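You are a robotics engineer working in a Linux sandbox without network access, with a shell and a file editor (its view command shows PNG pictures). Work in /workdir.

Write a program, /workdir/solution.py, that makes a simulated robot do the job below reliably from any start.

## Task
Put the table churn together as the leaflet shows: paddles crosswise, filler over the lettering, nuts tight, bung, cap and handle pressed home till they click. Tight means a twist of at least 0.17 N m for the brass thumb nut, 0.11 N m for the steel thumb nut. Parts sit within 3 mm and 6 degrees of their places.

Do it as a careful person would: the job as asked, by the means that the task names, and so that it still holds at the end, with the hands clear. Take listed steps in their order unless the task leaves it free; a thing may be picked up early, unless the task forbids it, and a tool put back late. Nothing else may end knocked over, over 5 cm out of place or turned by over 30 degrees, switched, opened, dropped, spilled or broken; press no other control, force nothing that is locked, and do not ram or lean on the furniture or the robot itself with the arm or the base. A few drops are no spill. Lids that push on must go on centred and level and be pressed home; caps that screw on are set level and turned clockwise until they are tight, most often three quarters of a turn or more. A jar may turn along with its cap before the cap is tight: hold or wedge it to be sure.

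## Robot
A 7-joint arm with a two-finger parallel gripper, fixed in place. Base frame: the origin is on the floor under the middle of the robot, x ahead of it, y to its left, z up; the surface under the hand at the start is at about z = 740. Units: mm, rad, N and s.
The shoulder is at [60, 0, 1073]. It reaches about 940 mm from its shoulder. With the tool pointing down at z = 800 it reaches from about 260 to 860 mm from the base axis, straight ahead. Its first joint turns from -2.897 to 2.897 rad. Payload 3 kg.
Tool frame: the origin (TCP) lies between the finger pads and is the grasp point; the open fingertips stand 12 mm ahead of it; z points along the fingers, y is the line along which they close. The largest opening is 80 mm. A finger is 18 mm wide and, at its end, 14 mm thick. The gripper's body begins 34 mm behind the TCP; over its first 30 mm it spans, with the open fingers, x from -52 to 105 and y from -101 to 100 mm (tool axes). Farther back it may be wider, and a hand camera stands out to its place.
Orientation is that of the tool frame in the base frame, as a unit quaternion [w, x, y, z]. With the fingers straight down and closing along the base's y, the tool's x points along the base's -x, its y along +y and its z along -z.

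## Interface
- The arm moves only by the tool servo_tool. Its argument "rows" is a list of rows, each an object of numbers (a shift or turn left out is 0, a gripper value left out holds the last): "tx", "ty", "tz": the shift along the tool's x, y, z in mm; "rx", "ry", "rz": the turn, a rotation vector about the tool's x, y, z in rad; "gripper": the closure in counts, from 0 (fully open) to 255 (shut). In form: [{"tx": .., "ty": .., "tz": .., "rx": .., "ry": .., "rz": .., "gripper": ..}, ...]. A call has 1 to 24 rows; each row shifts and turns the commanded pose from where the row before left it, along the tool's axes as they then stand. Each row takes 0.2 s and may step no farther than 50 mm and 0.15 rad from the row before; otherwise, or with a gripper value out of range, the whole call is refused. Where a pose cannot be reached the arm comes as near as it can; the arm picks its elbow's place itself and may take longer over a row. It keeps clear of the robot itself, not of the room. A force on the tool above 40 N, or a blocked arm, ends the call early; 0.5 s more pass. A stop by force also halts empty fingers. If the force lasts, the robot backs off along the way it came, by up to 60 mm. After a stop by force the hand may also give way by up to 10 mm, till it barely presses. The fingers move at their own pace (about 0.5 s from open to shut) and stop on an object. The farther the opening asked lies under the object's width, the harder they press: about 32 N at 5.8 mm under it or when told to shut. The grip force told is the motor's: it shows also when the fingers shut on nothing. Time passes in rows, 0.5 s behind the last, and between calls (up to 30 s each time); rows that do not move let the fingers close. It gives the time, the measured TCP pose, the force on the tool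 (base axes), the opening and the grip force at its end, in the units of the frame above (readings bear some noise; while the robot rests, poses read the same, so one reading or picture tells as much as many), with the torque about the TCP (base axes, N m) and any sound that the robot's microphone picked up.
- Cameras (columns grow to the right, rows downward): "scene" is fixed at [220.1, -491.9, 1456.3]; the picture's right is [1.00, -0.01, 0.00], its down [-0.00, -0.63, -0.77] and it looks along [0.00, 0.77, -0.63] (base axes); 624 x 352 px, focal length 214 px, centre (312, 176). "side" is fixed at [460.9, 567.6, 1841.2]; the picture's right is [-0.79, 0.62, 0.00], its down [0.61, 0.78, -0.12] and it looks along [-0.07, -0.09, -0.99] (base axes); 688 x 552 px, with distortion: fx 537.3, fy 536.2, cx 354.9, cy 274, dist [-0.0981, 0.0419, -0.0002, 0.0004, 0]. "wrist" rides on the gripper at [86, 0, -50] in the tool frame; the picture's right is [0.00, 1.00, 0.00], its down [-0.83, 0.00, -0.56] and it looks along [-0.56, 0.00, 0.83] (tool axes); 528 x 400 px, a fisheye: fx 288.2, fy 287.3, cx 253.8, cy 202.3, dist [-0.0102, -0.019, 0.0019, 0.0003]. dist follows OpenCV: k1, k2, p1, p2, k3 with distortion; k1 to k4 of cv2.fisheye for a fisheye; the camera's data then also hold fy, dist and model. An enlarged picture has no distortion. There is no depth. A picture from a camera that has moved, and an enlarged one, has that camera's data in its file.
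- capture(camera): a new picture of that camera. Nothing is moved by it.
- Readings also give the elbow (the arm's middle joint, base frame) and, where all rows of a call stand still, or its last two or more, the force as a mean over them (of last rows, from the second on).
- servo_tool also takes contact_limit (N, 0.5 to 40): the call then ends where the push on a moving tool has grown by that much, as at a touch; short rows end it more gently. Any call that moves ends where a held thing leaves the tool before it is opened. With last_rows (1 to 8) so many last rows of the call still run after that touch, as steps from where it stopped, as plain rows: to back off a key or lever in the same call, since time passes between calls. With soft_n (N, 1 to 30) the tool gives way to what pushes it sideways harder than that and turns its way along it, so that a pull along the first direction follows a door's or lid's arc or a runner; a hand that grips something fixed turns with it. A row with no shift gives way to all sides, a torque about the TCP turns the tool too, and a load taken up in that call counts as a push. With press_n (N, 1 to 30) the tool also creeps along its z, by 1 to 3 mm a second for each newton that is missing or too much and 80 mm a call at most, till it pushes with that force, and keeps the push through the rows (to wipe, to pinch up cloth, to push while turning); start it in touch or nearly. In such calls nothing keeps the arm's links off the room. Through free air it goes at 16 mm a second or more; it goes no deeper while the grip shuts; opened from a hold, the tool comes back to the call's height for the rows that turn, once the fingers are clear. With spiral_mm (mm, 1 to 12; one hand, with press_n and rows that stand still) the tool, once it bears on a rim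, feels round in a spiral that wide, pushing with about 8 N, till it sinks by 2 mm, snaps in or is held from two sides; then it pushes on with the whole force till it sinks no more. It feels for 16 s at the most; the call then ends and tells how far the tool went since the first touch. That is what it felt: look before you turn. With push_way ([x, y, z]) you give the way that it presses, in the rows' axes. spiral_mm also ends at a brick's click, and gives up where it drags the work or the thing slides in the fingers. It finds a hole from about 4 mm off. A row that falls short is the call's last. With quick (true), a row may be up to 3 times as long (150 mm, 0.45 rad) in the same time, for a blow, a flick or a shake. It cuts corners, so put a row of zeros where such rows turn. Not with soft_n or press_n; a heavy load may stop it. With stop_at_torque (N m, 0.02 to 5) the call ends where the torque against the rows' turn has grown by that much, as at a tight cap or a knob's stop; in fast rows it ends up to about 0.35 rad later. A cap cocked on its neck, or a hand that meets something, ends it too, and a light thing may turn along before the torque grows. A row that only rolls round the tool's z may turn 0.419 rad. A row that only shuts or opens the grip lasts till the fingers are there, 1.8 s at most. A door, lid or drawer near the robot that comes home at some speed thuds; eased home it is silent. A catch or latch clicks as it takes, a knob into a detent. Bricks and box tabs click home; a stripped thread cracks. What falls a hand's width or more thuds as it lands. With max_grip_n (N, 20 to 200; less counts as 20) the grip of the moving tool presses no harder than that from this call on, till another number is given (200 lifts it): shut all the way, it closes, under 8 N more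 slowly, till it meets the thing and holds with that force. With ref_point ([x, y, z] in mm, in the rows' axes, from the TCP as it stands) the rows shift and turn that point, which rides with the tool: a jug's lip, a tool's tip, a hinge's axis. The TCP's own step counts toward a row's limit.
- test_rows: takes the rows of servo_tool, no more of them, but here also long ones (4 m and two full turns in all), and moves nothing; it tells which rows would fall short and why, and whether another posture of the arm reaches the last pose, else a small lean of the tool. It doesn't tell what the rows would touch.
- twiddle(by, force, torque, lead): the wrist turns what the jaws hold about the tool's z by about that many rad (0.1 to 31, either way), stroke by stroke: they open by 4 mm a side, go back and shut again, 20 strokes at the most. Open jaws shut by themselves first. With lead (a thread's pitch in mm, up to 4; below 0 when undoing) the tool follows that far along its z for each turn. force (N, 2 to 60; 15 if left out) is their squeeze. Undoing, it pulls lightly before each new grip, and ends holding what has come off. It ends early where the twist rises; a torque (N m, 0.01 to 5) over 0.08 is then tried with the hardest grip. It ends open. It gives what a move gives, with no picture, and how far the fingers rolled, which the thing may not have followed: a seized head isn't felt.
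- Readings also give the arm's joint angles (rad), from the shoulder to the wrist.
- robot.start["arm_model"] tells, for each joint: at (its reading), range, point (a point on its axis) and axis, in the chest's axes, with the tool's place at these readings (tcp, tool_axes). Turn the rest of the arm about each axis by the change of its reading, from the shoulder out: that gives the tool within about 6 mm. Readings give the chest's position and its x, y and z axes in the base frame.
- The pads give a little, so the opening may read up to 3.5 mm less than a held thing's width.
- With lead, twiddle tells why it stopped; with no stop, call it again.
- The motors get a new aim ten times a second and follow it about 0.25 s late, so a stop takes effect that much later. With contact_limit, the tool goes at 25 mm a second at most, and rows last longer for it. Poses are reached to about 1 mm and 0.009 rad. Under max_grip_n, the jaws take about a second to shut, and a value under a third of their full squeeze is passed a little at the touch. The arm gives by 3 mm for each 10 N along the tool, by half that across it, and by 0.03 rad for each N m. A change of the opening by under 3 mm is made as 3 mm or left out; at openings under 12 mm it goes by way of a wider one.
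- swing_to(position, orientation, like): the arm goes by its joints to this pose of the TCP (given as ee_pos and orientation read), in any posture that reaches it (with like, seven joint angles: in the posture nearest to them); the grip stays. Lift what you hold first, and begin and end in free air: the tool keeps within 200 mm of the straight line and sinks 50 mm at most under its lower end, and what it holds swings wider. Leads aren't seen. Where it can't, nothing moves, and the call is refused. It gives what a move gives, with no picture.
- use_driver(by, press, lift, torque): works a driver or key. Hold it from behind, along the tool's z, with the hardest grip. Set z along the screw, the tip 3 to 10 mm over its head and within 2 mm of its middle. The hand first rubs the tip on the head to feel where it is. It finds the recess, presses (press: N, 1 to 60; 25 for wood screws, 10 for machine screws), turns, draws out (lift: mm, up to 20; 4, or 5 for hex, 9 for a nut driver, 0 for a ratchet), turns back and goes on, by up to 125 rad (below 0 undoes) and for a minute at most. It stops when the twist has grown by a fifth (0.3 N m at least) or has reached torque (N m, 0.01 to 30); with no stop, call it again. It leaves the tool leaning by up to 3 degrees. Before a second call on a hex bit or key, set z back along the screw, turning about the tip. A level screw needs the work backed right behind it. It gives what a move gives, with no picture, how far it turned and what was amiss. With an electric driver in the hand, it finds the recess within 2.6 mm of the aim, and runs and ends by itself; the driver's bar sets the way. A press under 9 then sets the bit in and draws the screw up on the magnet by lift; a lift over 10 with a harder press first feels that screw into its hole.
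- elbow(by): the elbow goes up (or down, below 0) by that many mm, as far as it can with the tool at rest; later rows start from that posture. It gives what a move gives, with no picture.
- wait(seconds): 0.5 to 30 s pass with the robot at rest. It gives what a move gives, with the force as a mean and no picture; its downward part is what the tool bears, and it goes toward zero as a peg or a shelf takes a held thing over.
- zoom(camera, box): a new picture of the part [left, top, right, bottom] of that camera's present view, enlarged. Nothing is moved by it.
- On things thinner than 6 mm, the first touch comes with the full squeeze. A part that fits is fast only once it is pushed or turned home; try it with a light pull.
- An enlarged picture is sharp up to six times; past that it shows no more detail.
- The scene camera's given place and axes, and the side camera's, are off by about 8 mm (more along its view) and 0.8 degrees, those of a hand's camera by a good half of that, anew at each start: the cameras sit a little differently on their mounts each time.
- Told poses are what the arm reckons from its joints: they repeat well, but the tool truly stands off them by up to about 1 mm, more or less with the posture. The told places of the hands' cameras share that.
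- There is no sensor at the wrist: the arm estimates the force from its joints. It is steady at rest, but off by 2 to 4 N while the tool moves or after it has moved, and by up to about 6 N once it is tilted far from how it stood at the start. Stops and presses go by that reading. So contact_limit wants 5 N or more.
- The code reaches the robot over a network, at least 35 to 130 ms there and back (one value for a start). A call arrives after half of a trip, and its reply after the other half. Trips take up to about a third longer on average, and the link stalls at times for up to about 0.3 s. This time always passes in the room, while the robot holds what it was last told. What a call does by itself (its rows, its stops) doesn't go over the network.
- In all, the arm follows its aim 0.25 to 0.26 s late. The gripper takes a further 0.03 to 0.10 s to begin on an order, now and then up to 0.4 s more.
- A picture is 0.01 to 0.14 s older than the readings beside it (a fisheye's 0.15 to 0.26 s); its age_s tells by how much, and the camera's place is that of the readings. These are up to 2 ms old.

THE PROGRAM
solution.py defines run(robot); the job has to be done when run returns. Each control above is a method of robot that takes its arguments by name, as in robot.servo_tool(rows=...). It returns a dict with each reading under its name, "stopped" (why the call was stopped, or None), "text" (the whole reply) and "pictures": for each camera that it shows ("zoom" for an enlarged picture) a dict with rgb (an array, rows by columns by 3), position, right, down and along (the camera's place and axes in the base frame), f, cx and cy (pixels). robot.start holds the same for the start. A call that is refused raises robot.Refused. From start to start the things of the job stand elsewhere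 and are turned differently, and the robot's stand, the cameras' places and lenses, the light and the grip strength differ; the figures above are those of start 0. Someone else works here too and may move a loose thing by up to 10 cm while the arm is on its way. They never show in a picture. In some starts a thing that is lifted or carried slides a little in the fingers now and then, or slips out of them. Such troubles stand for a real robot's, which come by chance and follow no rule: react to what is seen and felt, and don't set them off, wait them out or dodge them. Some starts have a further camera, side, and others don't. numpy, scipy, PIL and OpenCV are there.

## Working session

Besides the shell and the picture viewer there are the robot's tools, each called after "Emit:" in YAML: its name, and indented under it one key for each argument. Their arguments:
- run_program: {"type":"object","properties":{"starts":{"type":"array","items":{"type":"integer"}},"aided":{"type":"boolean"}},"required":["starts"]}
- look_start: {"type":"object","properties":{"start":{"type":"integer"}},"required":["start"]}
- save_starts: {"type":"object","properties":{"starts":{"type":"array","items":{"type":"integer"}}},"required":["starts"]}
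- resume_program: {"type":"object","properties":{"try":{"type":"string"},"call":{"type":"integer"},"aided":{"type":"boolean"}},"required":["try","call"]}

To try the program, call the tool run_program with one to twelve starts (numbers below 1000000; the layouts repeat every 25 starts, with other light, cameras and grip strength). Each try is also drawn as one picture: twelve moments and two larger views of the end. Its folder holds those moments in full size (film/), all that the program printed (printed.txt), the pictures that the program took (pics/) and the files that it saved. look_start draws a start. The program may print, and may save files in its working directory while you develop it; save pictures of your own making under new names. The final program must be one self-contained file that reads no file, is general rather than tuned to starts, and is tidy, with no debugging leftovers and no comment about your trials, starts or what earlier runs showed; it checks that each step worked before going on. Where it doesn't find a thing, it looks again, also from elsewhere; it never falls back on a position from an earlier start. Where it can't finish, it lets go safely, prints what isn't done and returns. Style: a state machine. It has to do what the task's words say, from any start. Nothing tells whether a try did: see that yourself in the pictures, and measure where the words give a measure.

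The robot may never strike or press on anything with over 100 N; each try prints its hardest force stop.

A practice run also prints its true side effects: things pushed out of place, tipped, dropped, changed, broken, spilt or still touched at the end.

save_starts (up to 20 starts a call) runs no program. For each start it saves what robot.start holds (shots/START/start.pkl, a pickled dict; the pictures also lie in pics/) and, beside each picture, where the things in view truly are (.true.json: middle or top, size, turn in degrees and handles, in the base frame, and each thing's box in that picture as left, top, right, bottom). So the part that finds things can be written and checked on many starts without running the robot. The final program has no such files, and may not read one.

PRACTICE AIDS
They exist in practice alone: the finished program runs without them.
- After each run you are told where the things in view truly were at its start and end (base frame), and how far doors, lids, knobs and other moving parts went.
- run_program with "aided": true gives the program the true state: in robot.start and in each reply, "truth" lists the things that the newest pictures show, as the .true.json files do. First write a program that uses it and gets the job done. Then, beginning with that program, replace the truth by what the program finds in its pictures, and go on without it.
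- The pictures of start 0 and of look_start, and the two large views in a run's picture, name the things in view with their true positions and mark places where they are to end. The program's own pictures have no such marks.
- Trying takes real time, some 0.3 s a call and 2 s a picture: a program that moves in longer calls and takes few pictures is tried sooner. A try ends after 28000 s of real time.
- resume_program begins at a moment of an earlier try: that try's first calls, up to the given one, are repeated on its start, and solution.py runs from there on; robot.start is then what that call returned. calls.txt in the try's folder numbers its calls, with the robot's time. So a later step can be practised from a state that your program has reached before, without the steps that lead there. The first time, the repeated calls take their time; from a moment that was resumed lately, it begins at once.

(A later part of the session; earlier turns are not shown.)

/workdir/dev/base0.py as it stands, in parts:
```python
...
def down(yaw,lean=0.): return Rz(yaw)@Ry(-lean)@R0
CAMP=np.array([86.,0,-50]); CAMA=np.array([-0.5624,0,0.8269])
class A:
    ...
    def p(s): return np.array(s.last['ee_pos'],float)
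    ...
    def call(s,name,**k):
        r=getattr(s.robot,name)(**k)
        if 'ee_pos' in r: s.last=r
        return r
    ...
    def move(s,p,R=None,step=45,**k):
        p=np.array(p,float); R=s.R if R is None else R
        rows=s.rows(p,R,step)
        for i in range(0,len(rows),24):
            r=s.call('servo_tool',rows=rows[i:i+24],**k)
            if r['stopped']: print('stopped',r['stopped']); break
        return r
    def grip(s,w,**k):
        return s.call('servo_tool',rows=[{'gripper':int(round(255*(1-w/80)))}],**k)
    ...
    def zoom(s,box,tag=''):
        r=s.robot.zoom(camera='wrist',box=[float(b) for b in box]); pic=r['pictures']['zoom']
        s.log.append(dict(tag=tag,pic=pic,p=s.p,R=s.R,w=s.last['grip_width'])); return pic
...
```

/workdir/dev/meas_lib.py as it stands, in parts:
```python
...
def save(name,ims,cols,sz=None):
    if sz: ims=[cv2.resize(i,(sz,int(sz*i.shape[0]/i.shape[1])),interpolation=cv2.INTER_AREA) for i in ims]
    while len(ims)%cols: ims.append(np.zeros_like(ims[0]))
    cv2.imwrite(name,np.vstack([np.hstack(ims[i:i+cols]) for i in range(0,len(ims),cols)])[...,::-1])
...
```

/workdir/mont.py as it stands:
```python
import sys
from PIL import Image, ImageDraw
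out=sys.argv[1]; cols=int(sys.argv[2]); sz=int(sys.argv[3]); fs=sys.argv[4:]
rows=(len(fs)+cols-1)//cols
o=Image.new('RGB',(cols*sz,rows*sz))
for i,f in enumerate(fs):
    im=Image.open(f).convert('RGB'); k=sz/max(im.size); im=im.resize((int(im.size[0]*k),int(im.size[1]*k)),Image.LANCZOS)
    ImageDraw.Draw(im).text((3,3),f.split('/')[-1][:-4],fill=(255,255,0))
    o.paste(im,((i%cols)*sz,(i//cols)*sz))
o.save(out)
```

```bash
cd /workdir/dev; grep -n "passed its limit\|blocked" -A1 ../runs/007_start0/printed.txt | cut -c1-220; cat > m7.py <<'E'
import pickle, json, glob, numpy as np, cv2
from meas_lib import save
def proj(p,P):
    R=np.array([p['right'],p['down'],p['along']]).T; q=(P-p['position'])@R; x=q[...,0]/q[...,2]; y=q[...,1]/q[...,2]
    r2=x*x+y*y; d=p.get('dist',np.zeros(5)); k=1+d[0]*r2+d[1]*r2*r2
    return np.stack([x*k*p['f']+p['cx']-.5,y*k*p.get('fy',p['f'])+p['cy']-.5],-1).astype(np.float32)
acc=[];pts=[]
for s in range(25):
    st=pickle.load(open(f'../shots/{s}/start.pkl','rb')); p=st['pictures']['side']
    X,Y=np.meshgrid(np.arange(-400,1500,3.),np.arange(-600,1400,3.)); uv=proj(p,np.stack([X,Y,0*X+740],-1))
    im=cv2.remap(p['rgb'],uv[...,0],uv[...,1],1); hsv=cv2.cvtColor(im,cv2.COLOR_RGB2HSV)
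    tab=((hsv[...,1]<45)&(hsv[...,2]>90)).astype(np.uint8); fl=((hsv[...,1]>80)&(hsv[...,0]<14)).astype(np.uint8)
    fl=cv2.morphologyEx(fl,cv2.MORPH_OPEN,np.ones((9,9)))
    e=(cv2.dilate(fl,np.ones((3,3)))&cv2.dilate(tab,np.ones((3,3))))>0; E=np.c_[X[e],Y[e]]
    best=(0,)
    for a in np.radians(np.arange(10,80,.25)):
        d=E@[np.cos(a),np.sin(a)]; h,b=np.histogram(d,np.arange(250,600,4)); 
        if h.max()>best[0]: best=(h.max(),a,b[h.argmax()]+2)
    _,a,d=best; n=np.array([np.cos(a),np.sin(a),0]); t=np.array([n[1],-n[0],0])
    th={}
    for f in glob.glob(f'../shots/{s}/pics/*.true.json'):
        for q in json.load(open(f))['things']: th[(q['name'],tuple(q['centre']))]=q
    c=[np.array(k[1]) for k in th if k[0]=='churn crock'][0]; u0=c@t
    U,V=np.meshgrid(np.arange(-800,800,4.),np.arange(800,-40,-4.)); uv=proj(p,(U[...,None]+u0)*t+(V[...,None]+d)*n+[0,0,740])
    o=cv2.remap(p['rgb'],uv[...,0],uv[...,1],1); cv2.putText(o,str(s),(3,15),0,.5,(255,255,0))
    for v in (400,500): o[(800-v)//4,::4]=(255,0,0)
    acc.append(o)
    D=[np.array(k[1])@n-d for k in th]
    print(s,round(np.degrees(a),1),d,'crock depth',round(c@n-d),'parts depth',round(min(D)),round(max(D)),'lat',round(min(np.array(k[1])@t-u0 for k in th)),round(max(np.array(k[1])@t-u0 for k in th)),end=' | ')
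    if s==0: print([q for k,q in th.items() if 'holder' in k[0]])
save('../pics/m.png',acc[:16],4)
E
python3 m7.py; grep -ho '"name": "spindle holder[^}]*' ../shots/*/pics/*.true.json | head -2
```

```text
3:stopped stopped in row 6: the force on the tool passed its limit at 40 N (the readings are from after the stop); the commanded pose is now the measured one
4-0 15 0 [559.7 110.5 754. ] [1.1, 0.6, 0.4] [-0.15, 0.13, -0.05] [0.248, 0.557, 0.054, 2.423, 0.452, -0.11, -0.382]
0 44.5 412 crock depth 312 parts depth 66 403 lat -327 418 | []
1 45.0 404 crock depth 221 parts depth 68 389 lat -351 410 | 2 45.0 460 crock depth 232 parts depth 42 352 lat -362 330 | 3 45.2 352 crock depth 180 parts depth 32 439 lat -436 326 | 4 44.8 360 crock depth 208 parts depth 39 371 lat -326 406 | 5 44.8 412 crock depth 283 parts depth 75 414 lat -384 477 | 6 45.5 356 crock depth 282 parts depth 87 377 lat -372 362 | 7 45.2 360 crock depth 329 parts depth 76 424 lat -454 457 | 8 44.5 504 crock depth 289 parts depth 79 309 lat -290 532 | 9 45.0 392 crock depth 198 parts depth 65 416 lat -426 323 | 10 45.0 416 crock depth 243 parts depth 65 418 lat -349 387 | 11 45.0 408 crock depth 274 parts depth 51 402 lat -387 392 | 12 45.0 416 crock depth 310 parts depth 85 337 lat -485 401 | 13 45.0 400 crock depth 251 parts depth 72 372 lat -316 479 | 14 45.0 412 crock depth 301 parts depth 49 434 lat -333 264 | 15 45.2 396 crock depth 241 parts depth 86 417 lat -357 500 | 16 45.0 404 crock depth 321 parts depth 52 414 lat -462 421 | 17 44.8 464 crock depth 226 parts depth 55 371 lat -429 373 | 18 45.0 420 crock depth 204 parts depth 41 417 lat -444 337 | 19 44.8 404 crock depth 232 parts depth 70 426 lat -337 368 | 20 10.0 336 crock depth 249 parts depth 65 427 lat -400 366 | 21 45.0 408 crock depth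 297 parts depth 52 395 lat -227 455 | 22 45.2 452 crock depth 188 parts depth 70 399 lat -449 425 | 23 45.5 364 crock depth 316 parts depth 77 341 lat -353 474 | 24 45.0 364 crock depth 240 parts depth 37 377 lat -382 409 | "name": "spindle holder", "centre": [502.0, 588.0, 749.0], "size": [60.0, 60.0, 19.0], "yaw": -11.0, "tilt": 0, "foot_top_z": [740.0, 759.0], "box": [366, 111, 378, 120]
"name": "spindle holder", "centre": [502.0, 588.0, 749.0], "size": [60.0, 60.0, 19.0], "yaw": -11.0, "tilt": 0, "foot_top_z": [740.0, 759.0], "box": [220, 157, 261, 197]
```

View /workdir/pics/m.png

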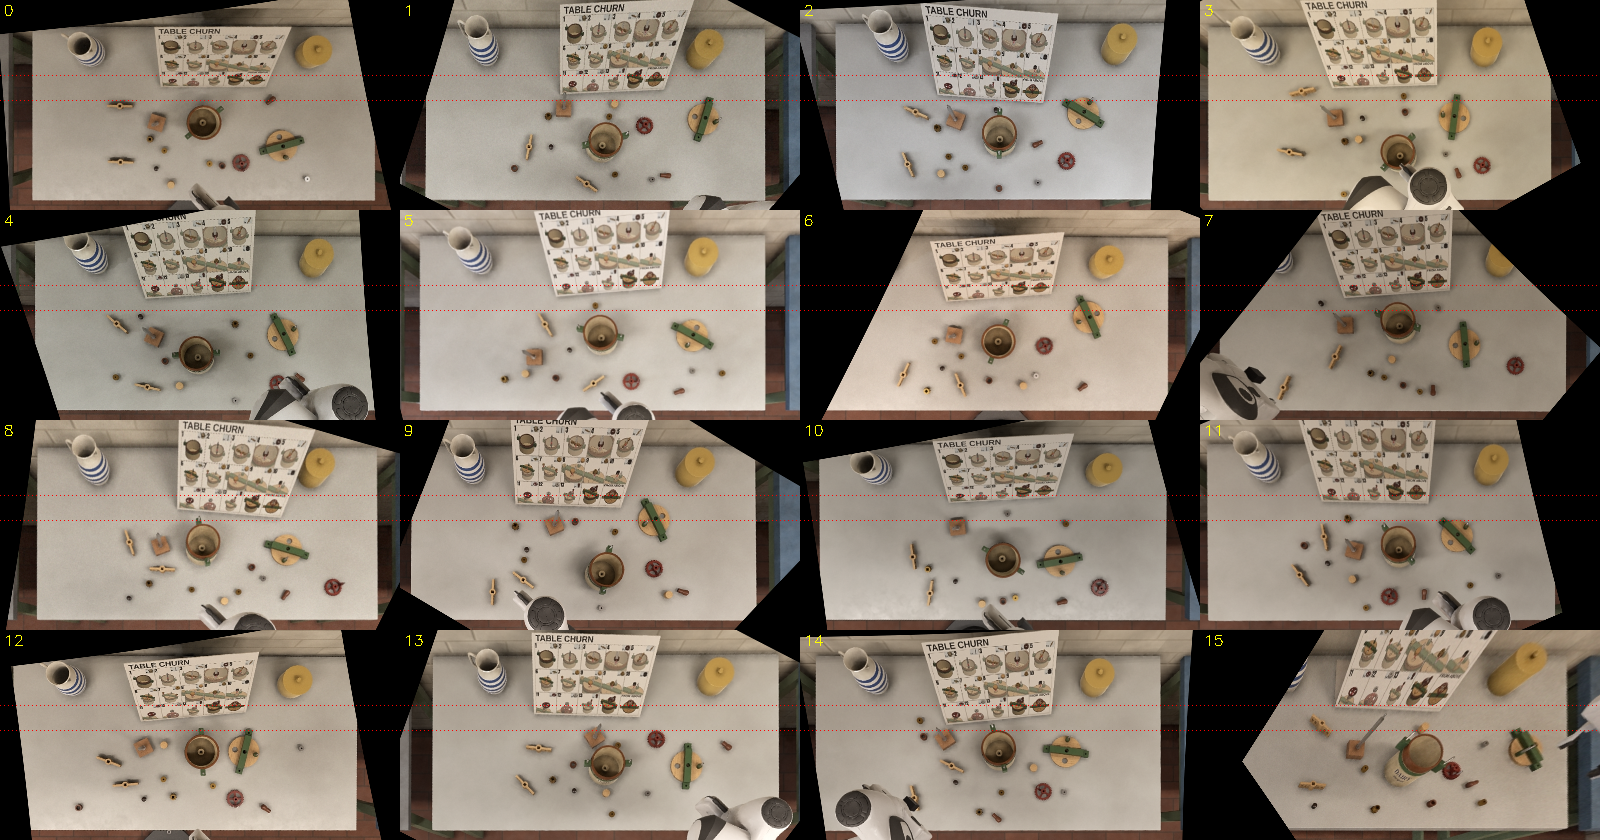

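```bash
cd /workdir; cat > dev/e5.py <<'E'
def run(robot):
    a=A(robot); T={}
    def upd(r):
        for t in r.get('truth',[]) if isinstance(r.get('truth'),list) else r.get('truth',{}).get('things',[]): T[t['name']]=t
    upd(robot.start)
    def az(t): return np.arctan2(t[1],t[0]-60)
    def go(q,R,h=960):
        p=a.p
        a.move([p[0],p[1],max(p[2],h)]); a.move([q[0],q[1],max(q[2],h)],R); a.move(q,R); a.call('wait',seconds=1.0)
    def view(name,t,size,yaw,lean,dist):
        R=down(yaw,np.radians(lean)); go(np.array(t,float)-R@(CAMP+CAMA*dist),R)
        h=max(44,288*size/2/dist); a.zoom([254-h,202-h,254+h,202+h],name)
    r=robot.capture(camera='scene'); upd(r)
    view('leaf',[714,647,873],480,np.pi/4,15,420); upd(robot.capture(camera='wrist'))
    view('leaf',[714,647,873],480,np.pi/4+.5,15,420)
    view('letter',[515,509,790],200,az([515,509])-1.9,0,280)
    view('letter',[515,509,790],200,az([515,509])+2.9,-10,280)
    for dy,lean,dist in [(0,-25,200),(0,22,190),(-0.9,22,190),(0.9,5,190)]:
        upd(robot.capture(camera='side')); t=T['crank wheel']['centre']; view('wheel',t,95,az(t)+dy,lean,dist)
    for k in T:
        if k.split()[0] not in ('churn','crank','brass','steel','paddle','filler') : print(T[k])
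    def sidez(tag,size,ahead=10):
        s=robot.start['pictures']['side']; c=a.p+a.R[:,2]*ahead; d=c-s['position']; z=d@s['along']
        u=s['cx']+s['f']*(d@s['right'])/z; v=s['cy']+s['f']*(d@s['down'])/z; h=max(57,s['f']*size/2/z)
        pic=robot.zoom(camera='side',box=[float(x) for x in (u-h,v-h*.8,u+h,v+h*.8)])['pictures']['zoom']
        a.log.append(dict(tag=tag,pic=pic,p=a.p,R=a.R,w=a.last['grip_width']))
    for name,zt,w in [('steel thumb nut',758,34),('spindle cap',759,32)]:
        upd(robot.capture(camera='side')); t=T[name]['centre']; R=down(az(t)); a.grip(w); go([t[0],t[1],zt],R); r=a.grip(0); print(name,r['grip_width'],r['grasp_force'])
        a.move([t[0],t[1],900]); a.call('wait',seconds=1); a.zoom([204,270,304,370],name)
        a.move([420,420,1150],down(0.85,0.6)); a.move([440,480,1400],down(0.85,1.4)); a.move([440,500,1560],down(0.85,2.3)); a.call('wait',seconds=1); sidez(name,60); print(a.p,a.R[:,2])
        a.move([440,480,1400],down(0.85,1.4)); a.move([420,420,1150],down(0.85,0.6)); go([t[0],t[1],zt+.5],R); a.grip(w)
    R=down(np.radians(43)); a.move(a.p+[0,0,200]); a.grip(30); go([378.7,633.2,872],R); r=a.grip(0); print(r['grip_width'],r['grasp_force'])
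    a.move(a.p+[0,0,60],step=8); r=a.call('wait',seconds=1); print(r['wrist_force']); a.zoom([210,110,298,198],'spfoot'); a.zoom([124,130,384,390],'sp')
    a.save()
E
cat dev/base0.py dev/e5.py > solution.py
```

```text
(no output)
```

Emit:
run_program:
  starts: [0]
  aided: true

```text
start 0: the program ran to its end; ended at 134 s after 101 calls; force stops 0; side effects: churn spindle is still touched; picture: runs/008_start0/film.png
truly, at the start (base frame, mm): churn crock middle [515.0, 509.0, 804.0], turned 175.0 degrees; churn spindle middle [382.0, 635.0, 821.0], turned -47.0 degrees; churn paddle middle [330.0, 786.0, 752.0], turned -46.0 degrees; churn paddle middle [176.0, 628.0, 752.0], turned 133.0 degrees; paddle collar middle [449.0, 331.0, 747.0], turned 157.0 degrees; churn lid middle [674.0, 219.0, 767.0], turned 151.0 degrees; churn pinion middle [321.0, 610.0, 750.0], turned 135.0 degrees; crank wheel middle [510.0, 284.0, 760.0], turned -122.0 degrees; brass thumb nut middle [329.0, 537.0, 747.0], turned -165.0 degrees; brass thumb nut middle [419.0, 373.0, 747.0], turned 63.0 degrees; spindle cap middle [255.0, 510.0, 748.0], turned -86.0 degrees; steel thumb nut middle [651.0, 56.0, 746.0], turned -98.0 degrees; crank handle middle [770.0, 379.0, 750.0], turned 174.0 degrees; filler bung middle [253.0, 424.0, 752.0], turned -74.0 degrees
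truly, at the end (base frame, mm): churn crock middle [515.0, 509.0, 804.0], turned 175.0 degrees; churn spindle middle [382.0, 635.0, 881.0], turned -47.0 degrees; churn paddle middle [330.0, 786.0, 752.0], turned -46.0 degrees; churn paddle middle [176.0, 628.0, 752.0], turned 133.0 degrees; paddle collar middle [449.0, 331.0, 747.0], turned 157.0 degrees; churn lid middle [674.0, 219.0, 767.0], turned 151.0 degrees; churn pinion middle [321.0, 610.0, 750.0], turned 135.0 degrees; crank wheel middle [510.0, 284.0, 760.0], turned -122.0 degrees; brass thumb nut middle [329.0, 537.0, 747.0], turned -165.0 degrees; brass thumb nut middle [419.0, 373.0, 747.0], turned 63.0 degrees; spindle cap middle [255.0, 508.0, 748.0], turned -85.0 degrees; crank handle middle [770.0, 379.0, 750.0], turned 174.0 degrees; filler bung middle [253.0, 424.0, 752.0], turned -74.0 degrees; spindle holder middle [386.0, 637.0, 749.0], turned -62.0 degrees; table churn leaflet middle [714.0, 647.0, 873.0], turned -45.0 degrees; dairy pitcher middle [395.0, 1027.0, 820.0], turned 105.0 degrees
{'name': 'spindle cap', 'centre': [255.0, 510.0, 748.0], 'size': [18.0, 18.0, 17.0], 'yaw': -86.0, 'tilt': 0, 'foot_top_z': [740.0, 757.0]}
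{'name': 'table churn leaflet', 'centre': [714.0, 647.0, 873.0], 'size': [420.0, 193.0, 265.0], 'yaw': -45.0, 'tilt': 0, 'foot_top_z': [740.0, 1005.0]}
{'name': 'spindle holder', 'centre': [385.0, 637.0, 749.0], 'size': [60.0, 60.0, 19.0], 'yaw': -62.0, 'tilt': 0, 'foot_top_z': [740.0, 759.0]}
steel thumb nut 19.7 32.6
[ 438.8  493.9 1517.9] [0.58878118 0.66338133 0.46180292]
spindle cap 17.1 32.0
[ 438.8  495.2 1519.3] [0.59142895 0.66052506 0.46251318]
9.9 31.8
[0.0, 0.7, -3.7]
```

```bash
cd /workdir; python3 mont.py pics/m.png 5 340 runs/008_start0/pics/*zoom.png
```

```text
(no output)
```

View /workdir/pics/m.png

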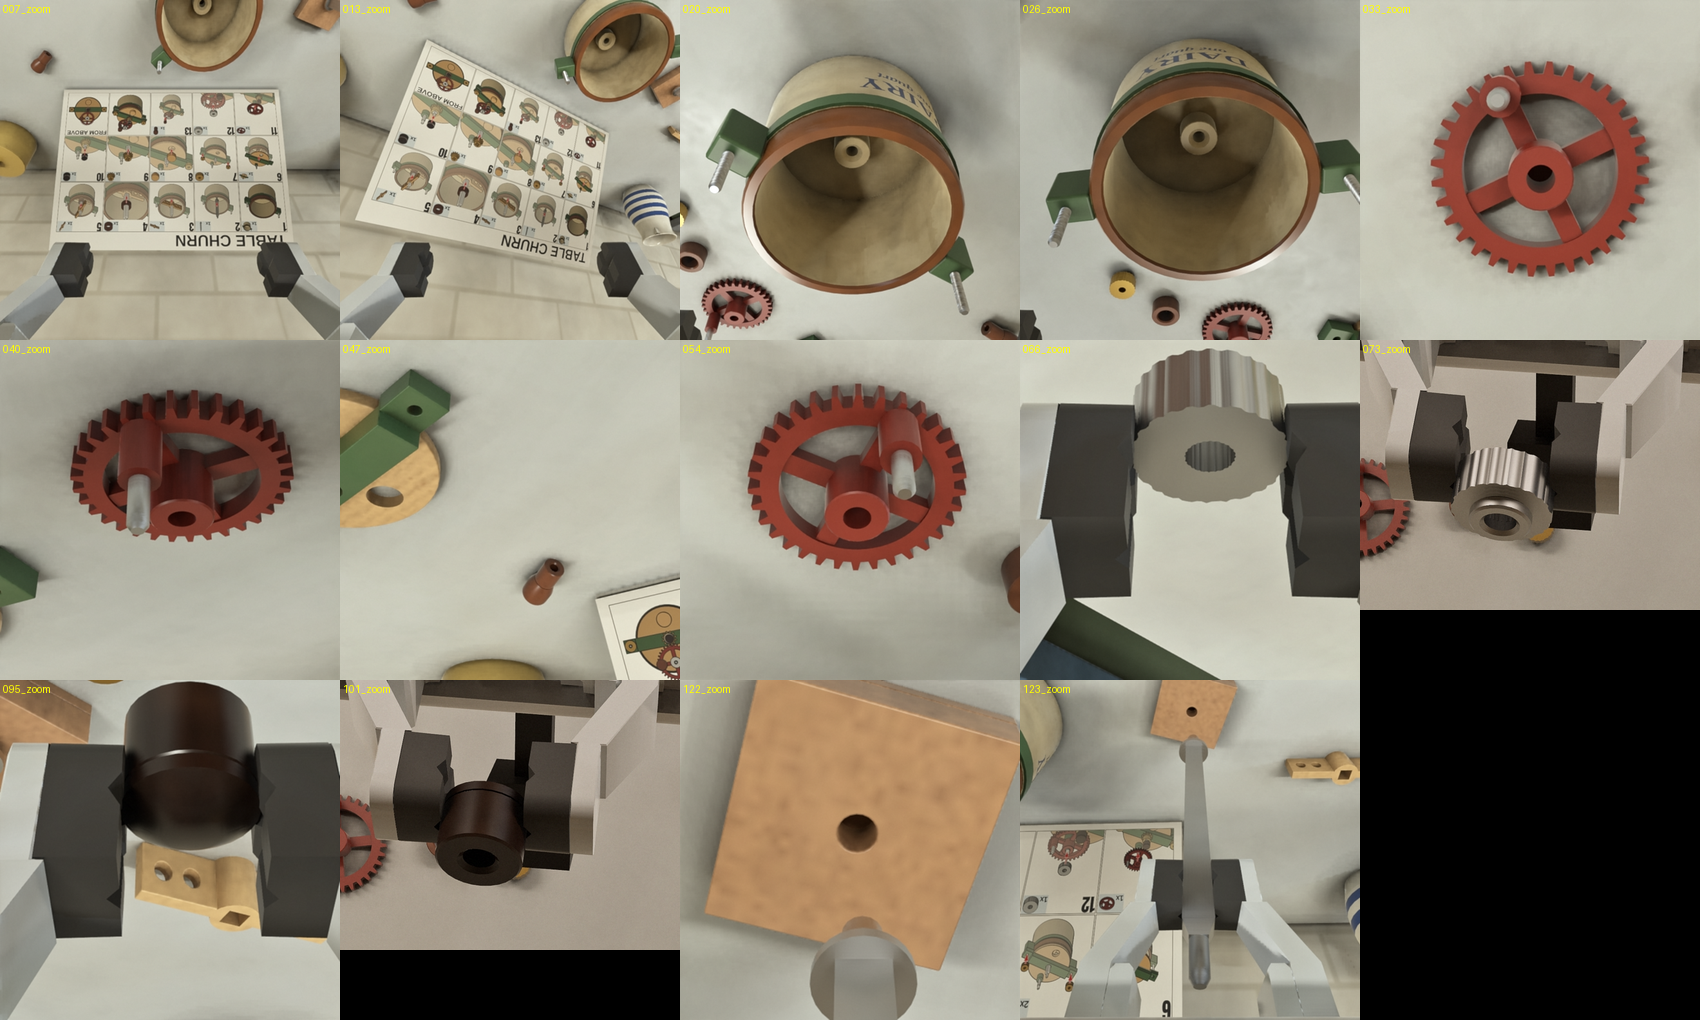

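```bash
cd /workdir; ls; ls dev runs; cat dev/base0.py; cat dev/meas_lib.py
```

```text
chk.py
dev
mont.py
pics
runs
shots
solution.py
start0
summ.py
dev:
base0.py
corr5.npy
e1.py
e2.py
e3.py
e4.py
e5.py
m1.py
m2.py
m3.py
m4.py
m5.py
m6.py
m7.py
meas_lib.py

runs:
003_start0
004_start0
005_start0
006_start0
007_start0
008_start0
import numpy as np, cv2, pickle
from scipy.spatial.transform import Rotation as Rot
def quatR(q): return Rot.from_quat([q[1],q[2],q[3],q[0]]).as_matrix()
def Rz(a): return Rot.from_rotvec([0,0,a]).as_matrix()
def Ry(a): return Rot.from_rotvec([0,a,0]).as_matrix()
def Rx(a): return Rot.from_rotvec([a,0,0]).as_matrix()
R0=np.diag([-1.,1,-1])
def down(yaw,lean=0.): return Rz(yaw)@Ry(-lean)@R0
CAMP=np.array([86.,0,-50]); CAMA=np.array([-0.5624,0,0.8269])
class A:
    def __init__(s,robot):
        s.robot=robot; s.last=robot.start; s.log=[]
    @property
    def p(s): return np.array(s.last['ee_pos'],float)
    @property
    def R(s): return quatR(s.last['orientation'])
    def call(s,name,**k):
        r=getattr(s.robot,name)(**k)
        if 'ee_pos' in r: s.last=r
        return r
    def rows(s,p,R,step=45,astep=0.14,p0=None,R0_=None):
        p0=s.p if p0 is None else p0; Ra=s.R if R0_ is None else R0_
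        rv=Rot.from_matrix(Ra.T@R).as_rotvec()
        n=int(max(1,np.ceil(np.linalg.norm(p-p0)/step),np.ceil(np.linalg.norm(rv)/astep)))
        out=[];Rc=Ra
        for i in range(n):
            t=Rc.T@(p-p0)/n; w=rv/n
            out.append(dict(tx=t[0],ty=t[1],tz=t[2],rx=w[0],ry=w[1],rz=w[2]))
            Rc=Rc@Rot.from_rotvec(w).as_matrix()
        return [{k:float(v) for k,v in r.items()} for r in out]
    def move(s,p,R=None,step=45,**k):
        p=np.array(p,float); R=s.R if R is None else R
        rows=s.rows(p,R,step)
        for i in range(0,len(rows),24):
            r=s.call('servo_tool',rows=rows[i:i+24],**k)
            if r['stopped']: print('stopped',r['stopped']); break
        return r
    def grip(s,w,**k):
        return s.call('servo_tool',rows=[{'gripper':int(round(255*(1-w/80)))}],**k)
    def look(s,target,yaw,lean,dist):
        R=down(yaw,lean)
        p=np.array(target,float)-R@(CAMP+CAMA*dist)
        return s.move(p,R)
    def zoom(s,box,tag=''):
        r=s.robot.zoom(camera='wrist',box=[float(b) for b in box]); pic=r['pictures']['zoom']
        s.log.append(dict(tag=tag,pic=pic,p=s.p,R=s.R,w=s.last['grip_width'])); return pic
    def cap(s,tag=''):
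        r=s.robot.capture(camera='wrist'); pic=r['pictures']['wrist']
        s.log.append(dict(tag=tag,pic=pic,p=s.p,R=s.R,w=s.last['grip_width'])); return pic
    def save(s): pickle.dump(s.log,open('log.pkl','wb'))
import numpy as np, cv2, pickle
from scipy.spatial.transform import Rotation as Rot
from scipy.optimize import least_squares
def rot(v): return cv2.Rodrigues(np.asarray(v,float))[0]
class Cam:
    def __init__(s,pic,corr=np.zeros(6)):
        s.pic=pic
        R=np.array([pic['right'],pic['down'],pic['along']],float).T
        u,_,vt=np.linalg.svd(R); s.R0=u@vt; s.C0=np.array(pic['position'],float)
        s.f=pic['f']; s.c=np.array([pic['cx']-.5,pic['cy']-.5]); s.set(corr)
        s.img=pic['rgb'].astype(np.float32)
    def set(s,corr):
        s.C=s.C0+s.R0@corr[:3]; s.R=s.R0@rot(corr[3:]*1e-3); return s
    def proj(s,P):
        q=(P-s.C)@s.R; return q[...,:2]/q[...,2:]*s.f+s.c
    def ray(s,uv):
        uv=np.asarray(uv,float); d=np.concatenate([(uv-s.c)/s.f,np.ones(uv.shape[:-1]+(1,))],-1)@s.R.T
        return d/np.linalg.norm(d,axis=-1,keepdims=True)
    def onz(s,uv,z):
        d=s.ray(uv); return s.C+d*((z-s.C[2])/d[...,2:])
    def ortho(s,o,ex,ey,w,h,k):
        X,Y=np.meshgrid((np.arange(int(w*k))+.5)/k-w/2,h/2-(np.arange(int(h*k))+.5)/k)
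        uv=s.proj(o+X[...,None]*ex+Y[...,None]*ey).astype(np.float32)
        return cv2.remap(s.pic['rgb'],uv[...,0],uv[...,1],cv2.INTER_CUBIC)
class Shape:
    def __init__(s): s.E=[]; s.solid=[]; s.hole=[]
    def ring(s,r,z,x=0,y=0,n=48): s.E.append(('ring',x,y,r,z,n))
    def line(s,a,b,n=12): s.E.append(('line',np.array(a,float),np.array(b,float),n))
    def side(s,r0,z0,r1,z1,x=0,y=0,n=10): s.E.append(('side',x,y,r0,z0,r1,z1,n))
    def cyl(s,r,z0,z1,x=0,y=0,r1=None,hole=False): (s.hole if hole else s.solid).append(('cyl',x,y,r,r if r1 is None else r1,z0,z1))
    def box(s,x0,x1,y0,y1,z0,z1,hole=False): (s.hole if hole else s.solid).append(('box',x0,x1,y0,y1,z0,z1))
    def rect(s,x0,x1,y0,y1,z,n=12):
        c=[(x0,y0,z),(x1,y0,z),(x1,y1,z),(x0,y1,z)]
        for i in range(4): s.line(c[i],c[(i+1)%4],n)
    def edges(s,eye):
        P=[];T=[]
        for e in s.E:
            if e[0]=='ring':
                _,x,y,r,z,n=e; a=(np.arange(n)+.5)*2*np.pi/n
                P.append(np.c_[x+r*np.cos(a),y+r*np.sin(a),np.full(n,z)]); T.append(np.c_[-np.sin(a),np.cos(a),0*a])
            elif e[0]=='line':
                _,a,b,n=e; t=((np.arange(n)+.5)/n*.9+.05)[:,None]; P.append(a+t*(b-a)); T.append(np.tile((b-a)/np.linalg.norm(b-a),(n,1)))
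            else:
                _,x,y,r0,z0,r1,z1,n=e; k=(r1-r0)/(z1-z0); d=np.hypot(eye[0]-x,eye[1]-y)
                c=np.clip((r0+k*(eye[2]-z0))/d,-1,1); a0=np.arctan2(eye[1]-y,eye[0]-x); t=((np.arange(n)+.5)/n*.9+.05)[:,None]
                for sg in (1,-1):
                    a=a0+sg*np.arccos(c); A=np.array([x+r0*np.cos(a),y+r0*np.sin(a),z0]); B=np.array([x+r1*np.cos(a),y+r1*np.sin(a),z1])
                    P.append(A+t*(B-A)); T.append(np.tile((B-A)/np.linalg.norm(B-A),(n,1)))
        return np.vstack(P),np.vstack(T)
    def inside(s,Q,m=0.12):
        def test(o,m):
            if o[0]=='cyl':
                _,x,y,r0,r1,z0,z1=o; r=r0+(r1-r0)*(Q[...,2]-z0)/(z1-z0)
                return (Q[...,2]>z0+m)&(Q[...,2]<z1-m)&(np.hypot(Q[...,0]-x,Q[...,1]-y)<r-m)
            _,x0,x1,y0,y1,z0,z1=o
            return (Q[...,0]>x0+m)&(Q[...,0]<x1-m)&(Q[...,1]>y0+m)&(Q[...,1]<y1-m)&(Q[...,2]>z0+m)&(Q[...,2]<z1-m)
        r=np.zeros(Q.shape[:-1],bool)
        for o in s.solid: r|=test(o,m)
        for o in s.hole: r&=~test(o,-m)
        return r
    def visible(s,P,eye):
        d=eye-P; d/=np.linalg.norm(d,axis=1,keepdims=True)
        t=np.r_[0,.4,.8,1.3,np.arange(2,40,1.),np.arange(40,160,2.)]
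        return ~s.inside(P[:,None]+d[:,None]*t[None,:,None]).any(1)
def observe(cam,shape,R,t):
    eye=R.T@(cam.C-t); P,T=shape.edges(eye); W=P@R.T+t
    uv=cam.proj(W); tg=cam.proj(W+0.1*T@R.T)-uv; tg/=np.linalg.norm(tg,axis=1,keepdims=True)+1e-12
    return P,eye,uv,np.c_[-tg[:,1],tg[:,0]]
def search(cam,uv,n,rad):
    s=np.arange(-np.ceil(rad)-2,np.ceil(rad)+2.01,.5); tg=np.c_[n[:,1],-n[:,0]]; prof=0
    for o in (-2,-1,0,1,2):
        q=(uv[:,None]+n[:,None]*s[None,:,None]+o*tg[:,None]).astype(np.float32)
        prof=prof+cv2.remap(cam.img,q[...,0],q[...,1],cv2.INTER_LINEAR,borderMode=cv2.BORDER_REPLICATE)/5
    from scipy.ndimage import gaussian_filter1d
    g=np.linalg.norm(gaussian_filter1d(prof,1.6,axis=1,order=1),axis=2)*2
    pk=np.zeros_like(g,bool); pk[:,1:-1]=(g[:,1:-1]>=g[:,:-2])&(g[:,1:-1]>g[:,2:])&(g[:,1:-1]>2.0)
    sc=pk*g/(g+8)*np.exp(-.5*(s/(rad*.6))**2)*(abs(s)<=rad); i=np.clip(sc.argmax(1),1,len(s)-2); k=np.arange(len(i))
    a,b,c=g[k,i-1],g[k,i],g[k,i+1]; off=s[i]+.5*np.clip(.5*(a-c)/(a-2*b+c-1e-9),-1,1)
    return off,(sc[k,i]>0)*b/(b+6)
def fit(x0,build,cams,rads=(12,8,5,3,2,2),prior=None,verbose=True):
    """build(x)-> corr(list per cam), [(cam idx, shape,R,t)]"""
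    x=np.array(x0,float)
    for rad in rads:
        corr,items=build(x); data=[]
        for c,k in zip(cams,corr): c.set(k)
        for i,sh,R,t in items:
            P,eye,uv,n=observe(cams[i],sh,R,t); h,w=cams[i].img.shape[:2]
            m=sh.visible(P,eye)&(uv>4).all(1)&(uv[:,0]<w-4)&(uv[:,1]<h-4)
            off,wt=search(cams[i],uv[m],n[m],rad); data.append((m,uv[m]+n[m]*off[:,None],n[m],wt))
        def res(x):
            corr,items=build(x); out=[]
            for c,k in zip(cams,corr): c.set(k)
            for (i,sh,R,t),(m,tg,n,wt) in zip(items,data):
                uv=observe(cams[i],sh,R,t)[2]; out.append(((uv[m]-tg)*n).sum(1)*wt)
            if prior is not None: out.append((x-x0)/prior)
            return np.concatenate(out)
        x=least_squares(res,x,loss='cauchy',f_scale=max(.4,rad/5),max_nfev=8,x_scale=1.0,diff_step=None).x
        r=res(x)
    if verbose: print('median res',np.median(abs(r)),len(r))
    return x
def draw(cam,items,k=2):
    im=cv2.resize(cam.pic['rgb'],None,fx=k,fy=k,interpolation=cv2.INTER_CUBIC)
    for sh,R,t in items:
        P,eye,uv,n=observe(cam,sh,R,t)
        for p in uv[sh.visible(P,eye)]: cv2.circle(im,tuple(np.int32(((p+.5)*k-.5)*16)),int(16*1.3),(0,60,255),-1,cv2.LINE_AA,4)
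    return im
def save(name,ims,cols,sz=None):
    if sz: ims=[cv2.resize(i,(sz,int(sz*i.shape[0]/i.shape[1])),interpolation=cv2.INTER_AREA) for i in ims]
    while len(ims)%cols: ims.append(np.zeros_like(ims[0]))
    cv2.imwrite(name,np.vstack([np.hstack(ims[i:i+cols]) for i in range(0,len(ims),cols)])[...,::-1])
def tri(cams,uvs):
    A=0;b=0
    for c,u in zip(cams,uvs):
        d=c.ray(u); M=np.eye(3)-np.outer(d,d); A=A+M; b=b+M@c.C
    return np.linalg.solve(A,b)
```

```bash
cd /workdir; cat summ.py mont.py; cat dev/m5.py; cat dev/e5.py
```

```text
import pickle, json, glob, numpy as np
for s in range(25):
    st=pickle.load(open(f'shots/{s}/start.pkl','rb'))
    th={}
    for f in glob.glob(f'shots/{s}/pics/*.true.json'):
        for t in json.load(open(f))['things']:
            th[(t['name'],tuple(t['centre']))]=t
    print('=====',s,st['ee_pos'],st['orientation'],{c:(p['rgb'].shape[:2],round(p['f']),np.round(p['position']).tolist()) for c,p in st['pictures'].items()})
    for k,t in sorted(th.items()):
        c=t['centre']
        print('  %-18s'%t['name'],c,t['size'],t['yaw'],t['tilt'],t['foot_top_z'],'r=%d'%np.hypot(c[0]-60,c[1]), {a:b for a,b in t.items() if a not in ('name','centre','size','yaw','tilt','foot_top_z','box')} or '')
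import sys
from PIL import Image, ImageDraw
out=sys.argv[1]; cols=int(sys.argv[2]); sz=int(sys.argv[3]); fs=sys.argv[4:]
rows=(len(fs)+cols-1)//cols
o=Image.new('RGB',(cols*sz,rows*sz))
for i,f in enumerate(fs):
    im=Image.open(f).convert('RGB'); k=sz/max(im.size); im=im.resize((int(im.size[0]*k),int(im.size[1]*k)),Image.LANCZOS)
    ImageDraw.Draw(im).text((3,3),f.split('/')[-1][:-4],fill=(255,255,0))
    o.paste(im,((i%cols)*sz,(i//cols)*sz))
o.save(out)
from meas_lib import *
L=pickle.load(open('../runs/005_start0/log.pkl','rb'))
corr=np.load('corr5.npy'); cams=[Cam(e['pic'],corr) for e in L]
def grid(im,w,h,k,z0=0,st=5):
    im=im.copy(); ov=im.copy()
    for v in np.arange(-200,200,st):
        X=int((v+w/2)*k); Y=int((h/2-(v-z0))*k)
        cv2.line(ov,(X,0),(X,im.shape[0]),(0,0,255),1); cv2.line(ov,(0,Y),(im.shape[1],Y),(0,0,255),1)
        cv2.putText(im,str(v),(X+2,12),0,.4,(0,0,0)); cv2.putText(im,str(v),(2,Y-2),0,.4,(0,0,0))
    return cv2.addWeighted(im,.8,ov,.2,0)
def prof(i,base,zc,w,axis=(0,0,1),st=5):
    c=cams[i]; axis=np.array(axis,float); axis/=np.linalg.norm(axis); base=np.array(base,float); ex=np.cross(axis,c.C-base); ex/=np.linalg.norm(ex); k=520/w
    return grid(c.ortho(base+axis*zc,ex,axis,w,w,k),w,w,k,zc,st)[:519,:519]
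def top(i,o,w,yaw=0,st=5):
    k=520/w; return grid(cams[i].ortho(np.array(o,float),np.array([np.cos(yaw),np.sin(yaw),0]),np.array([-np.sin(yaw),np.cos(yaw),0]),w,w,k),w,w,k,0,st)[:519,:519]
k=528/480; k2=528/380
def m1(x,y): return np.array([x%480,y%480])*k
def m2(x,y): return np.array([x%380,y%380])*k2
tip=tri([cams[i] for i in (7,8,9,10)],[m1(1719,842),m1(284,1335),m1(745,1277),m1(1210,1264)])
fl=tri([cams[i] for i in (10,11,5)],[m1(1212,1104),m1(1700,1221),m1(718,623)])
print(tip,fl,np.linalg.norm(tip-fl)); ax=tip-fl
cap=cams[19].onz(m2(968,577),739+14); bung=cams[21].onz(m2(1731,573),739+23); print(cap,bung)
h0=tri([cams[35],cams[36]],[m1(257,1080),m1(630,1105)]); print('handle',h0)
yaw=np.radians(174); 
wc=cams[25].onz(m1(260,254),739+18); print(wc)
ims=[prof(7,tip,-15,40,ax),prof(11,fl,0,50,ax),prof(20,[*cap[:2],739],10,32),prof(22,[*bung[:2],739],12,44),prof(16,[320.4,609.2,739],10,36),top(25,[*wc[:2],739+8],76,np.radians(-122))]
save('../pics/m.png',ims,3)
def run(robot):
    a=A(robot); T={}
    def upd(r):
        for t in r.get('truth',[]) if isinstance(r.get('truth'),list) else r.get('truth',{}).get('things',[]): T[t['name']]=t
    upd(robot.start)
    def az(t): return np.arctan2(t[1],t[0]-60)
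    def go(q,R,h=960):
        p=a.p
        a.move([p[0],p[1],max(p[2],h)]); a.move([q[0],q[1],max(q[2],h)],R); a.move(q,R); a.call('wait',seconds=1.0)
    def view(name,t,size,yaw,lean,dist):
        R=down(yaw,np.radians(lean)); go(np.array(t,float)-R@(CAMP+CAMA*dist),R)
        h=max(44,288*size/2/dist); a.zoom([254-h,202-h,254+h,202+h],name)
    r=robot.capture(camera='scene'); upd(r)
    view('leaf',[714,647,873],480,np.pi/4,15,420); upd(robot.capture(camera='wrist'))
    view('leaf',[714,647,873],480,np.pi/4+.5,15,420)
    view('letter',[515,509,790],200,az([515,509])-1.9,0,280)
    view('letter',[515,509,790],200,az([515,509])+2.9,-10,280)
    for dy,lean,dist in [(0,-25,200),(0,22,190),(-0.9,22,190),(0.9,5,190)]:
        upd(robot.capture(camera='side')); t=T['crank wheel']['centre']; view('wheel',t,95,az(t)+dy,lean,dist)
    for k in T:
        if k.split()[0] not in ('churn','crank','brass','steel','paddle','filler') : print(T[k])
    def sidez(tag,size,ahead=10):
        s=robot.start['pictures']['side']; c=a.p+a.R[:,2]*ahead; d=c-s['position']; z=d@s['along']
        u=s['cx']+s['f']*(d@s['right'])/z; v=s['cy']+s['f']*(d@s['down'])/z; h=max(57,s['f']*size/2/z)
        pic=robot.zoom(camera='side',box=[float(x) for x in (u-h,v-h*.8,u+h,v+h*.8)])['pictures']['zoom']
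        a.log.append(dict(tag=tag,pic=pic,p=a.p,R=a.R,w=a.last['grip_width']))
    for name,zt,w in [('steel thumb nut',758,34),('spindle cap',759,32)]:
        upd(robot.capture(camera='side')); t=T[name]['centre']; R=down(az(t)); a.grip(w); go([t[0],t[1],zt],R); r=a.grip(0); print(name,r['grip_width'],r['grasp_force'])
        a.move([t[0],t[1],900]); a.call('wait',seconds=1); a.zoom([204,270,304,370],name)
        a.move([420,420,1150],down(0.85,0.6)); a.move([440,480,1400],down(0.85,1.4)); a.move([440,500,1560],down(0.85,2.3)); a.call('wait',seconds=1); sidez(name,60); print(a.p,a.R[:,2])
        a.move([440,480,1400],down(0.85,1.4)); a.move([420,420,1150],down(0.85,0.6)); go([t[0],t[1],zt+.5],R); a.grip(w)
    R=down(np.radians(43)); a.move(a.p+[0,0,200]); a.grip(30); go([378.7,633.2,872],R); r=a.grip(0); print(r['grip_width'],r['grasp_force'])
    a.move(a.p+[0,0,60],step=8); r=a.call('wait',seconds=1); print(r['wrist_force']); a.zoom([210,110,298,198],'spfoot'); a.zoom([124,130,384,390],'sp')
    a.save()
```

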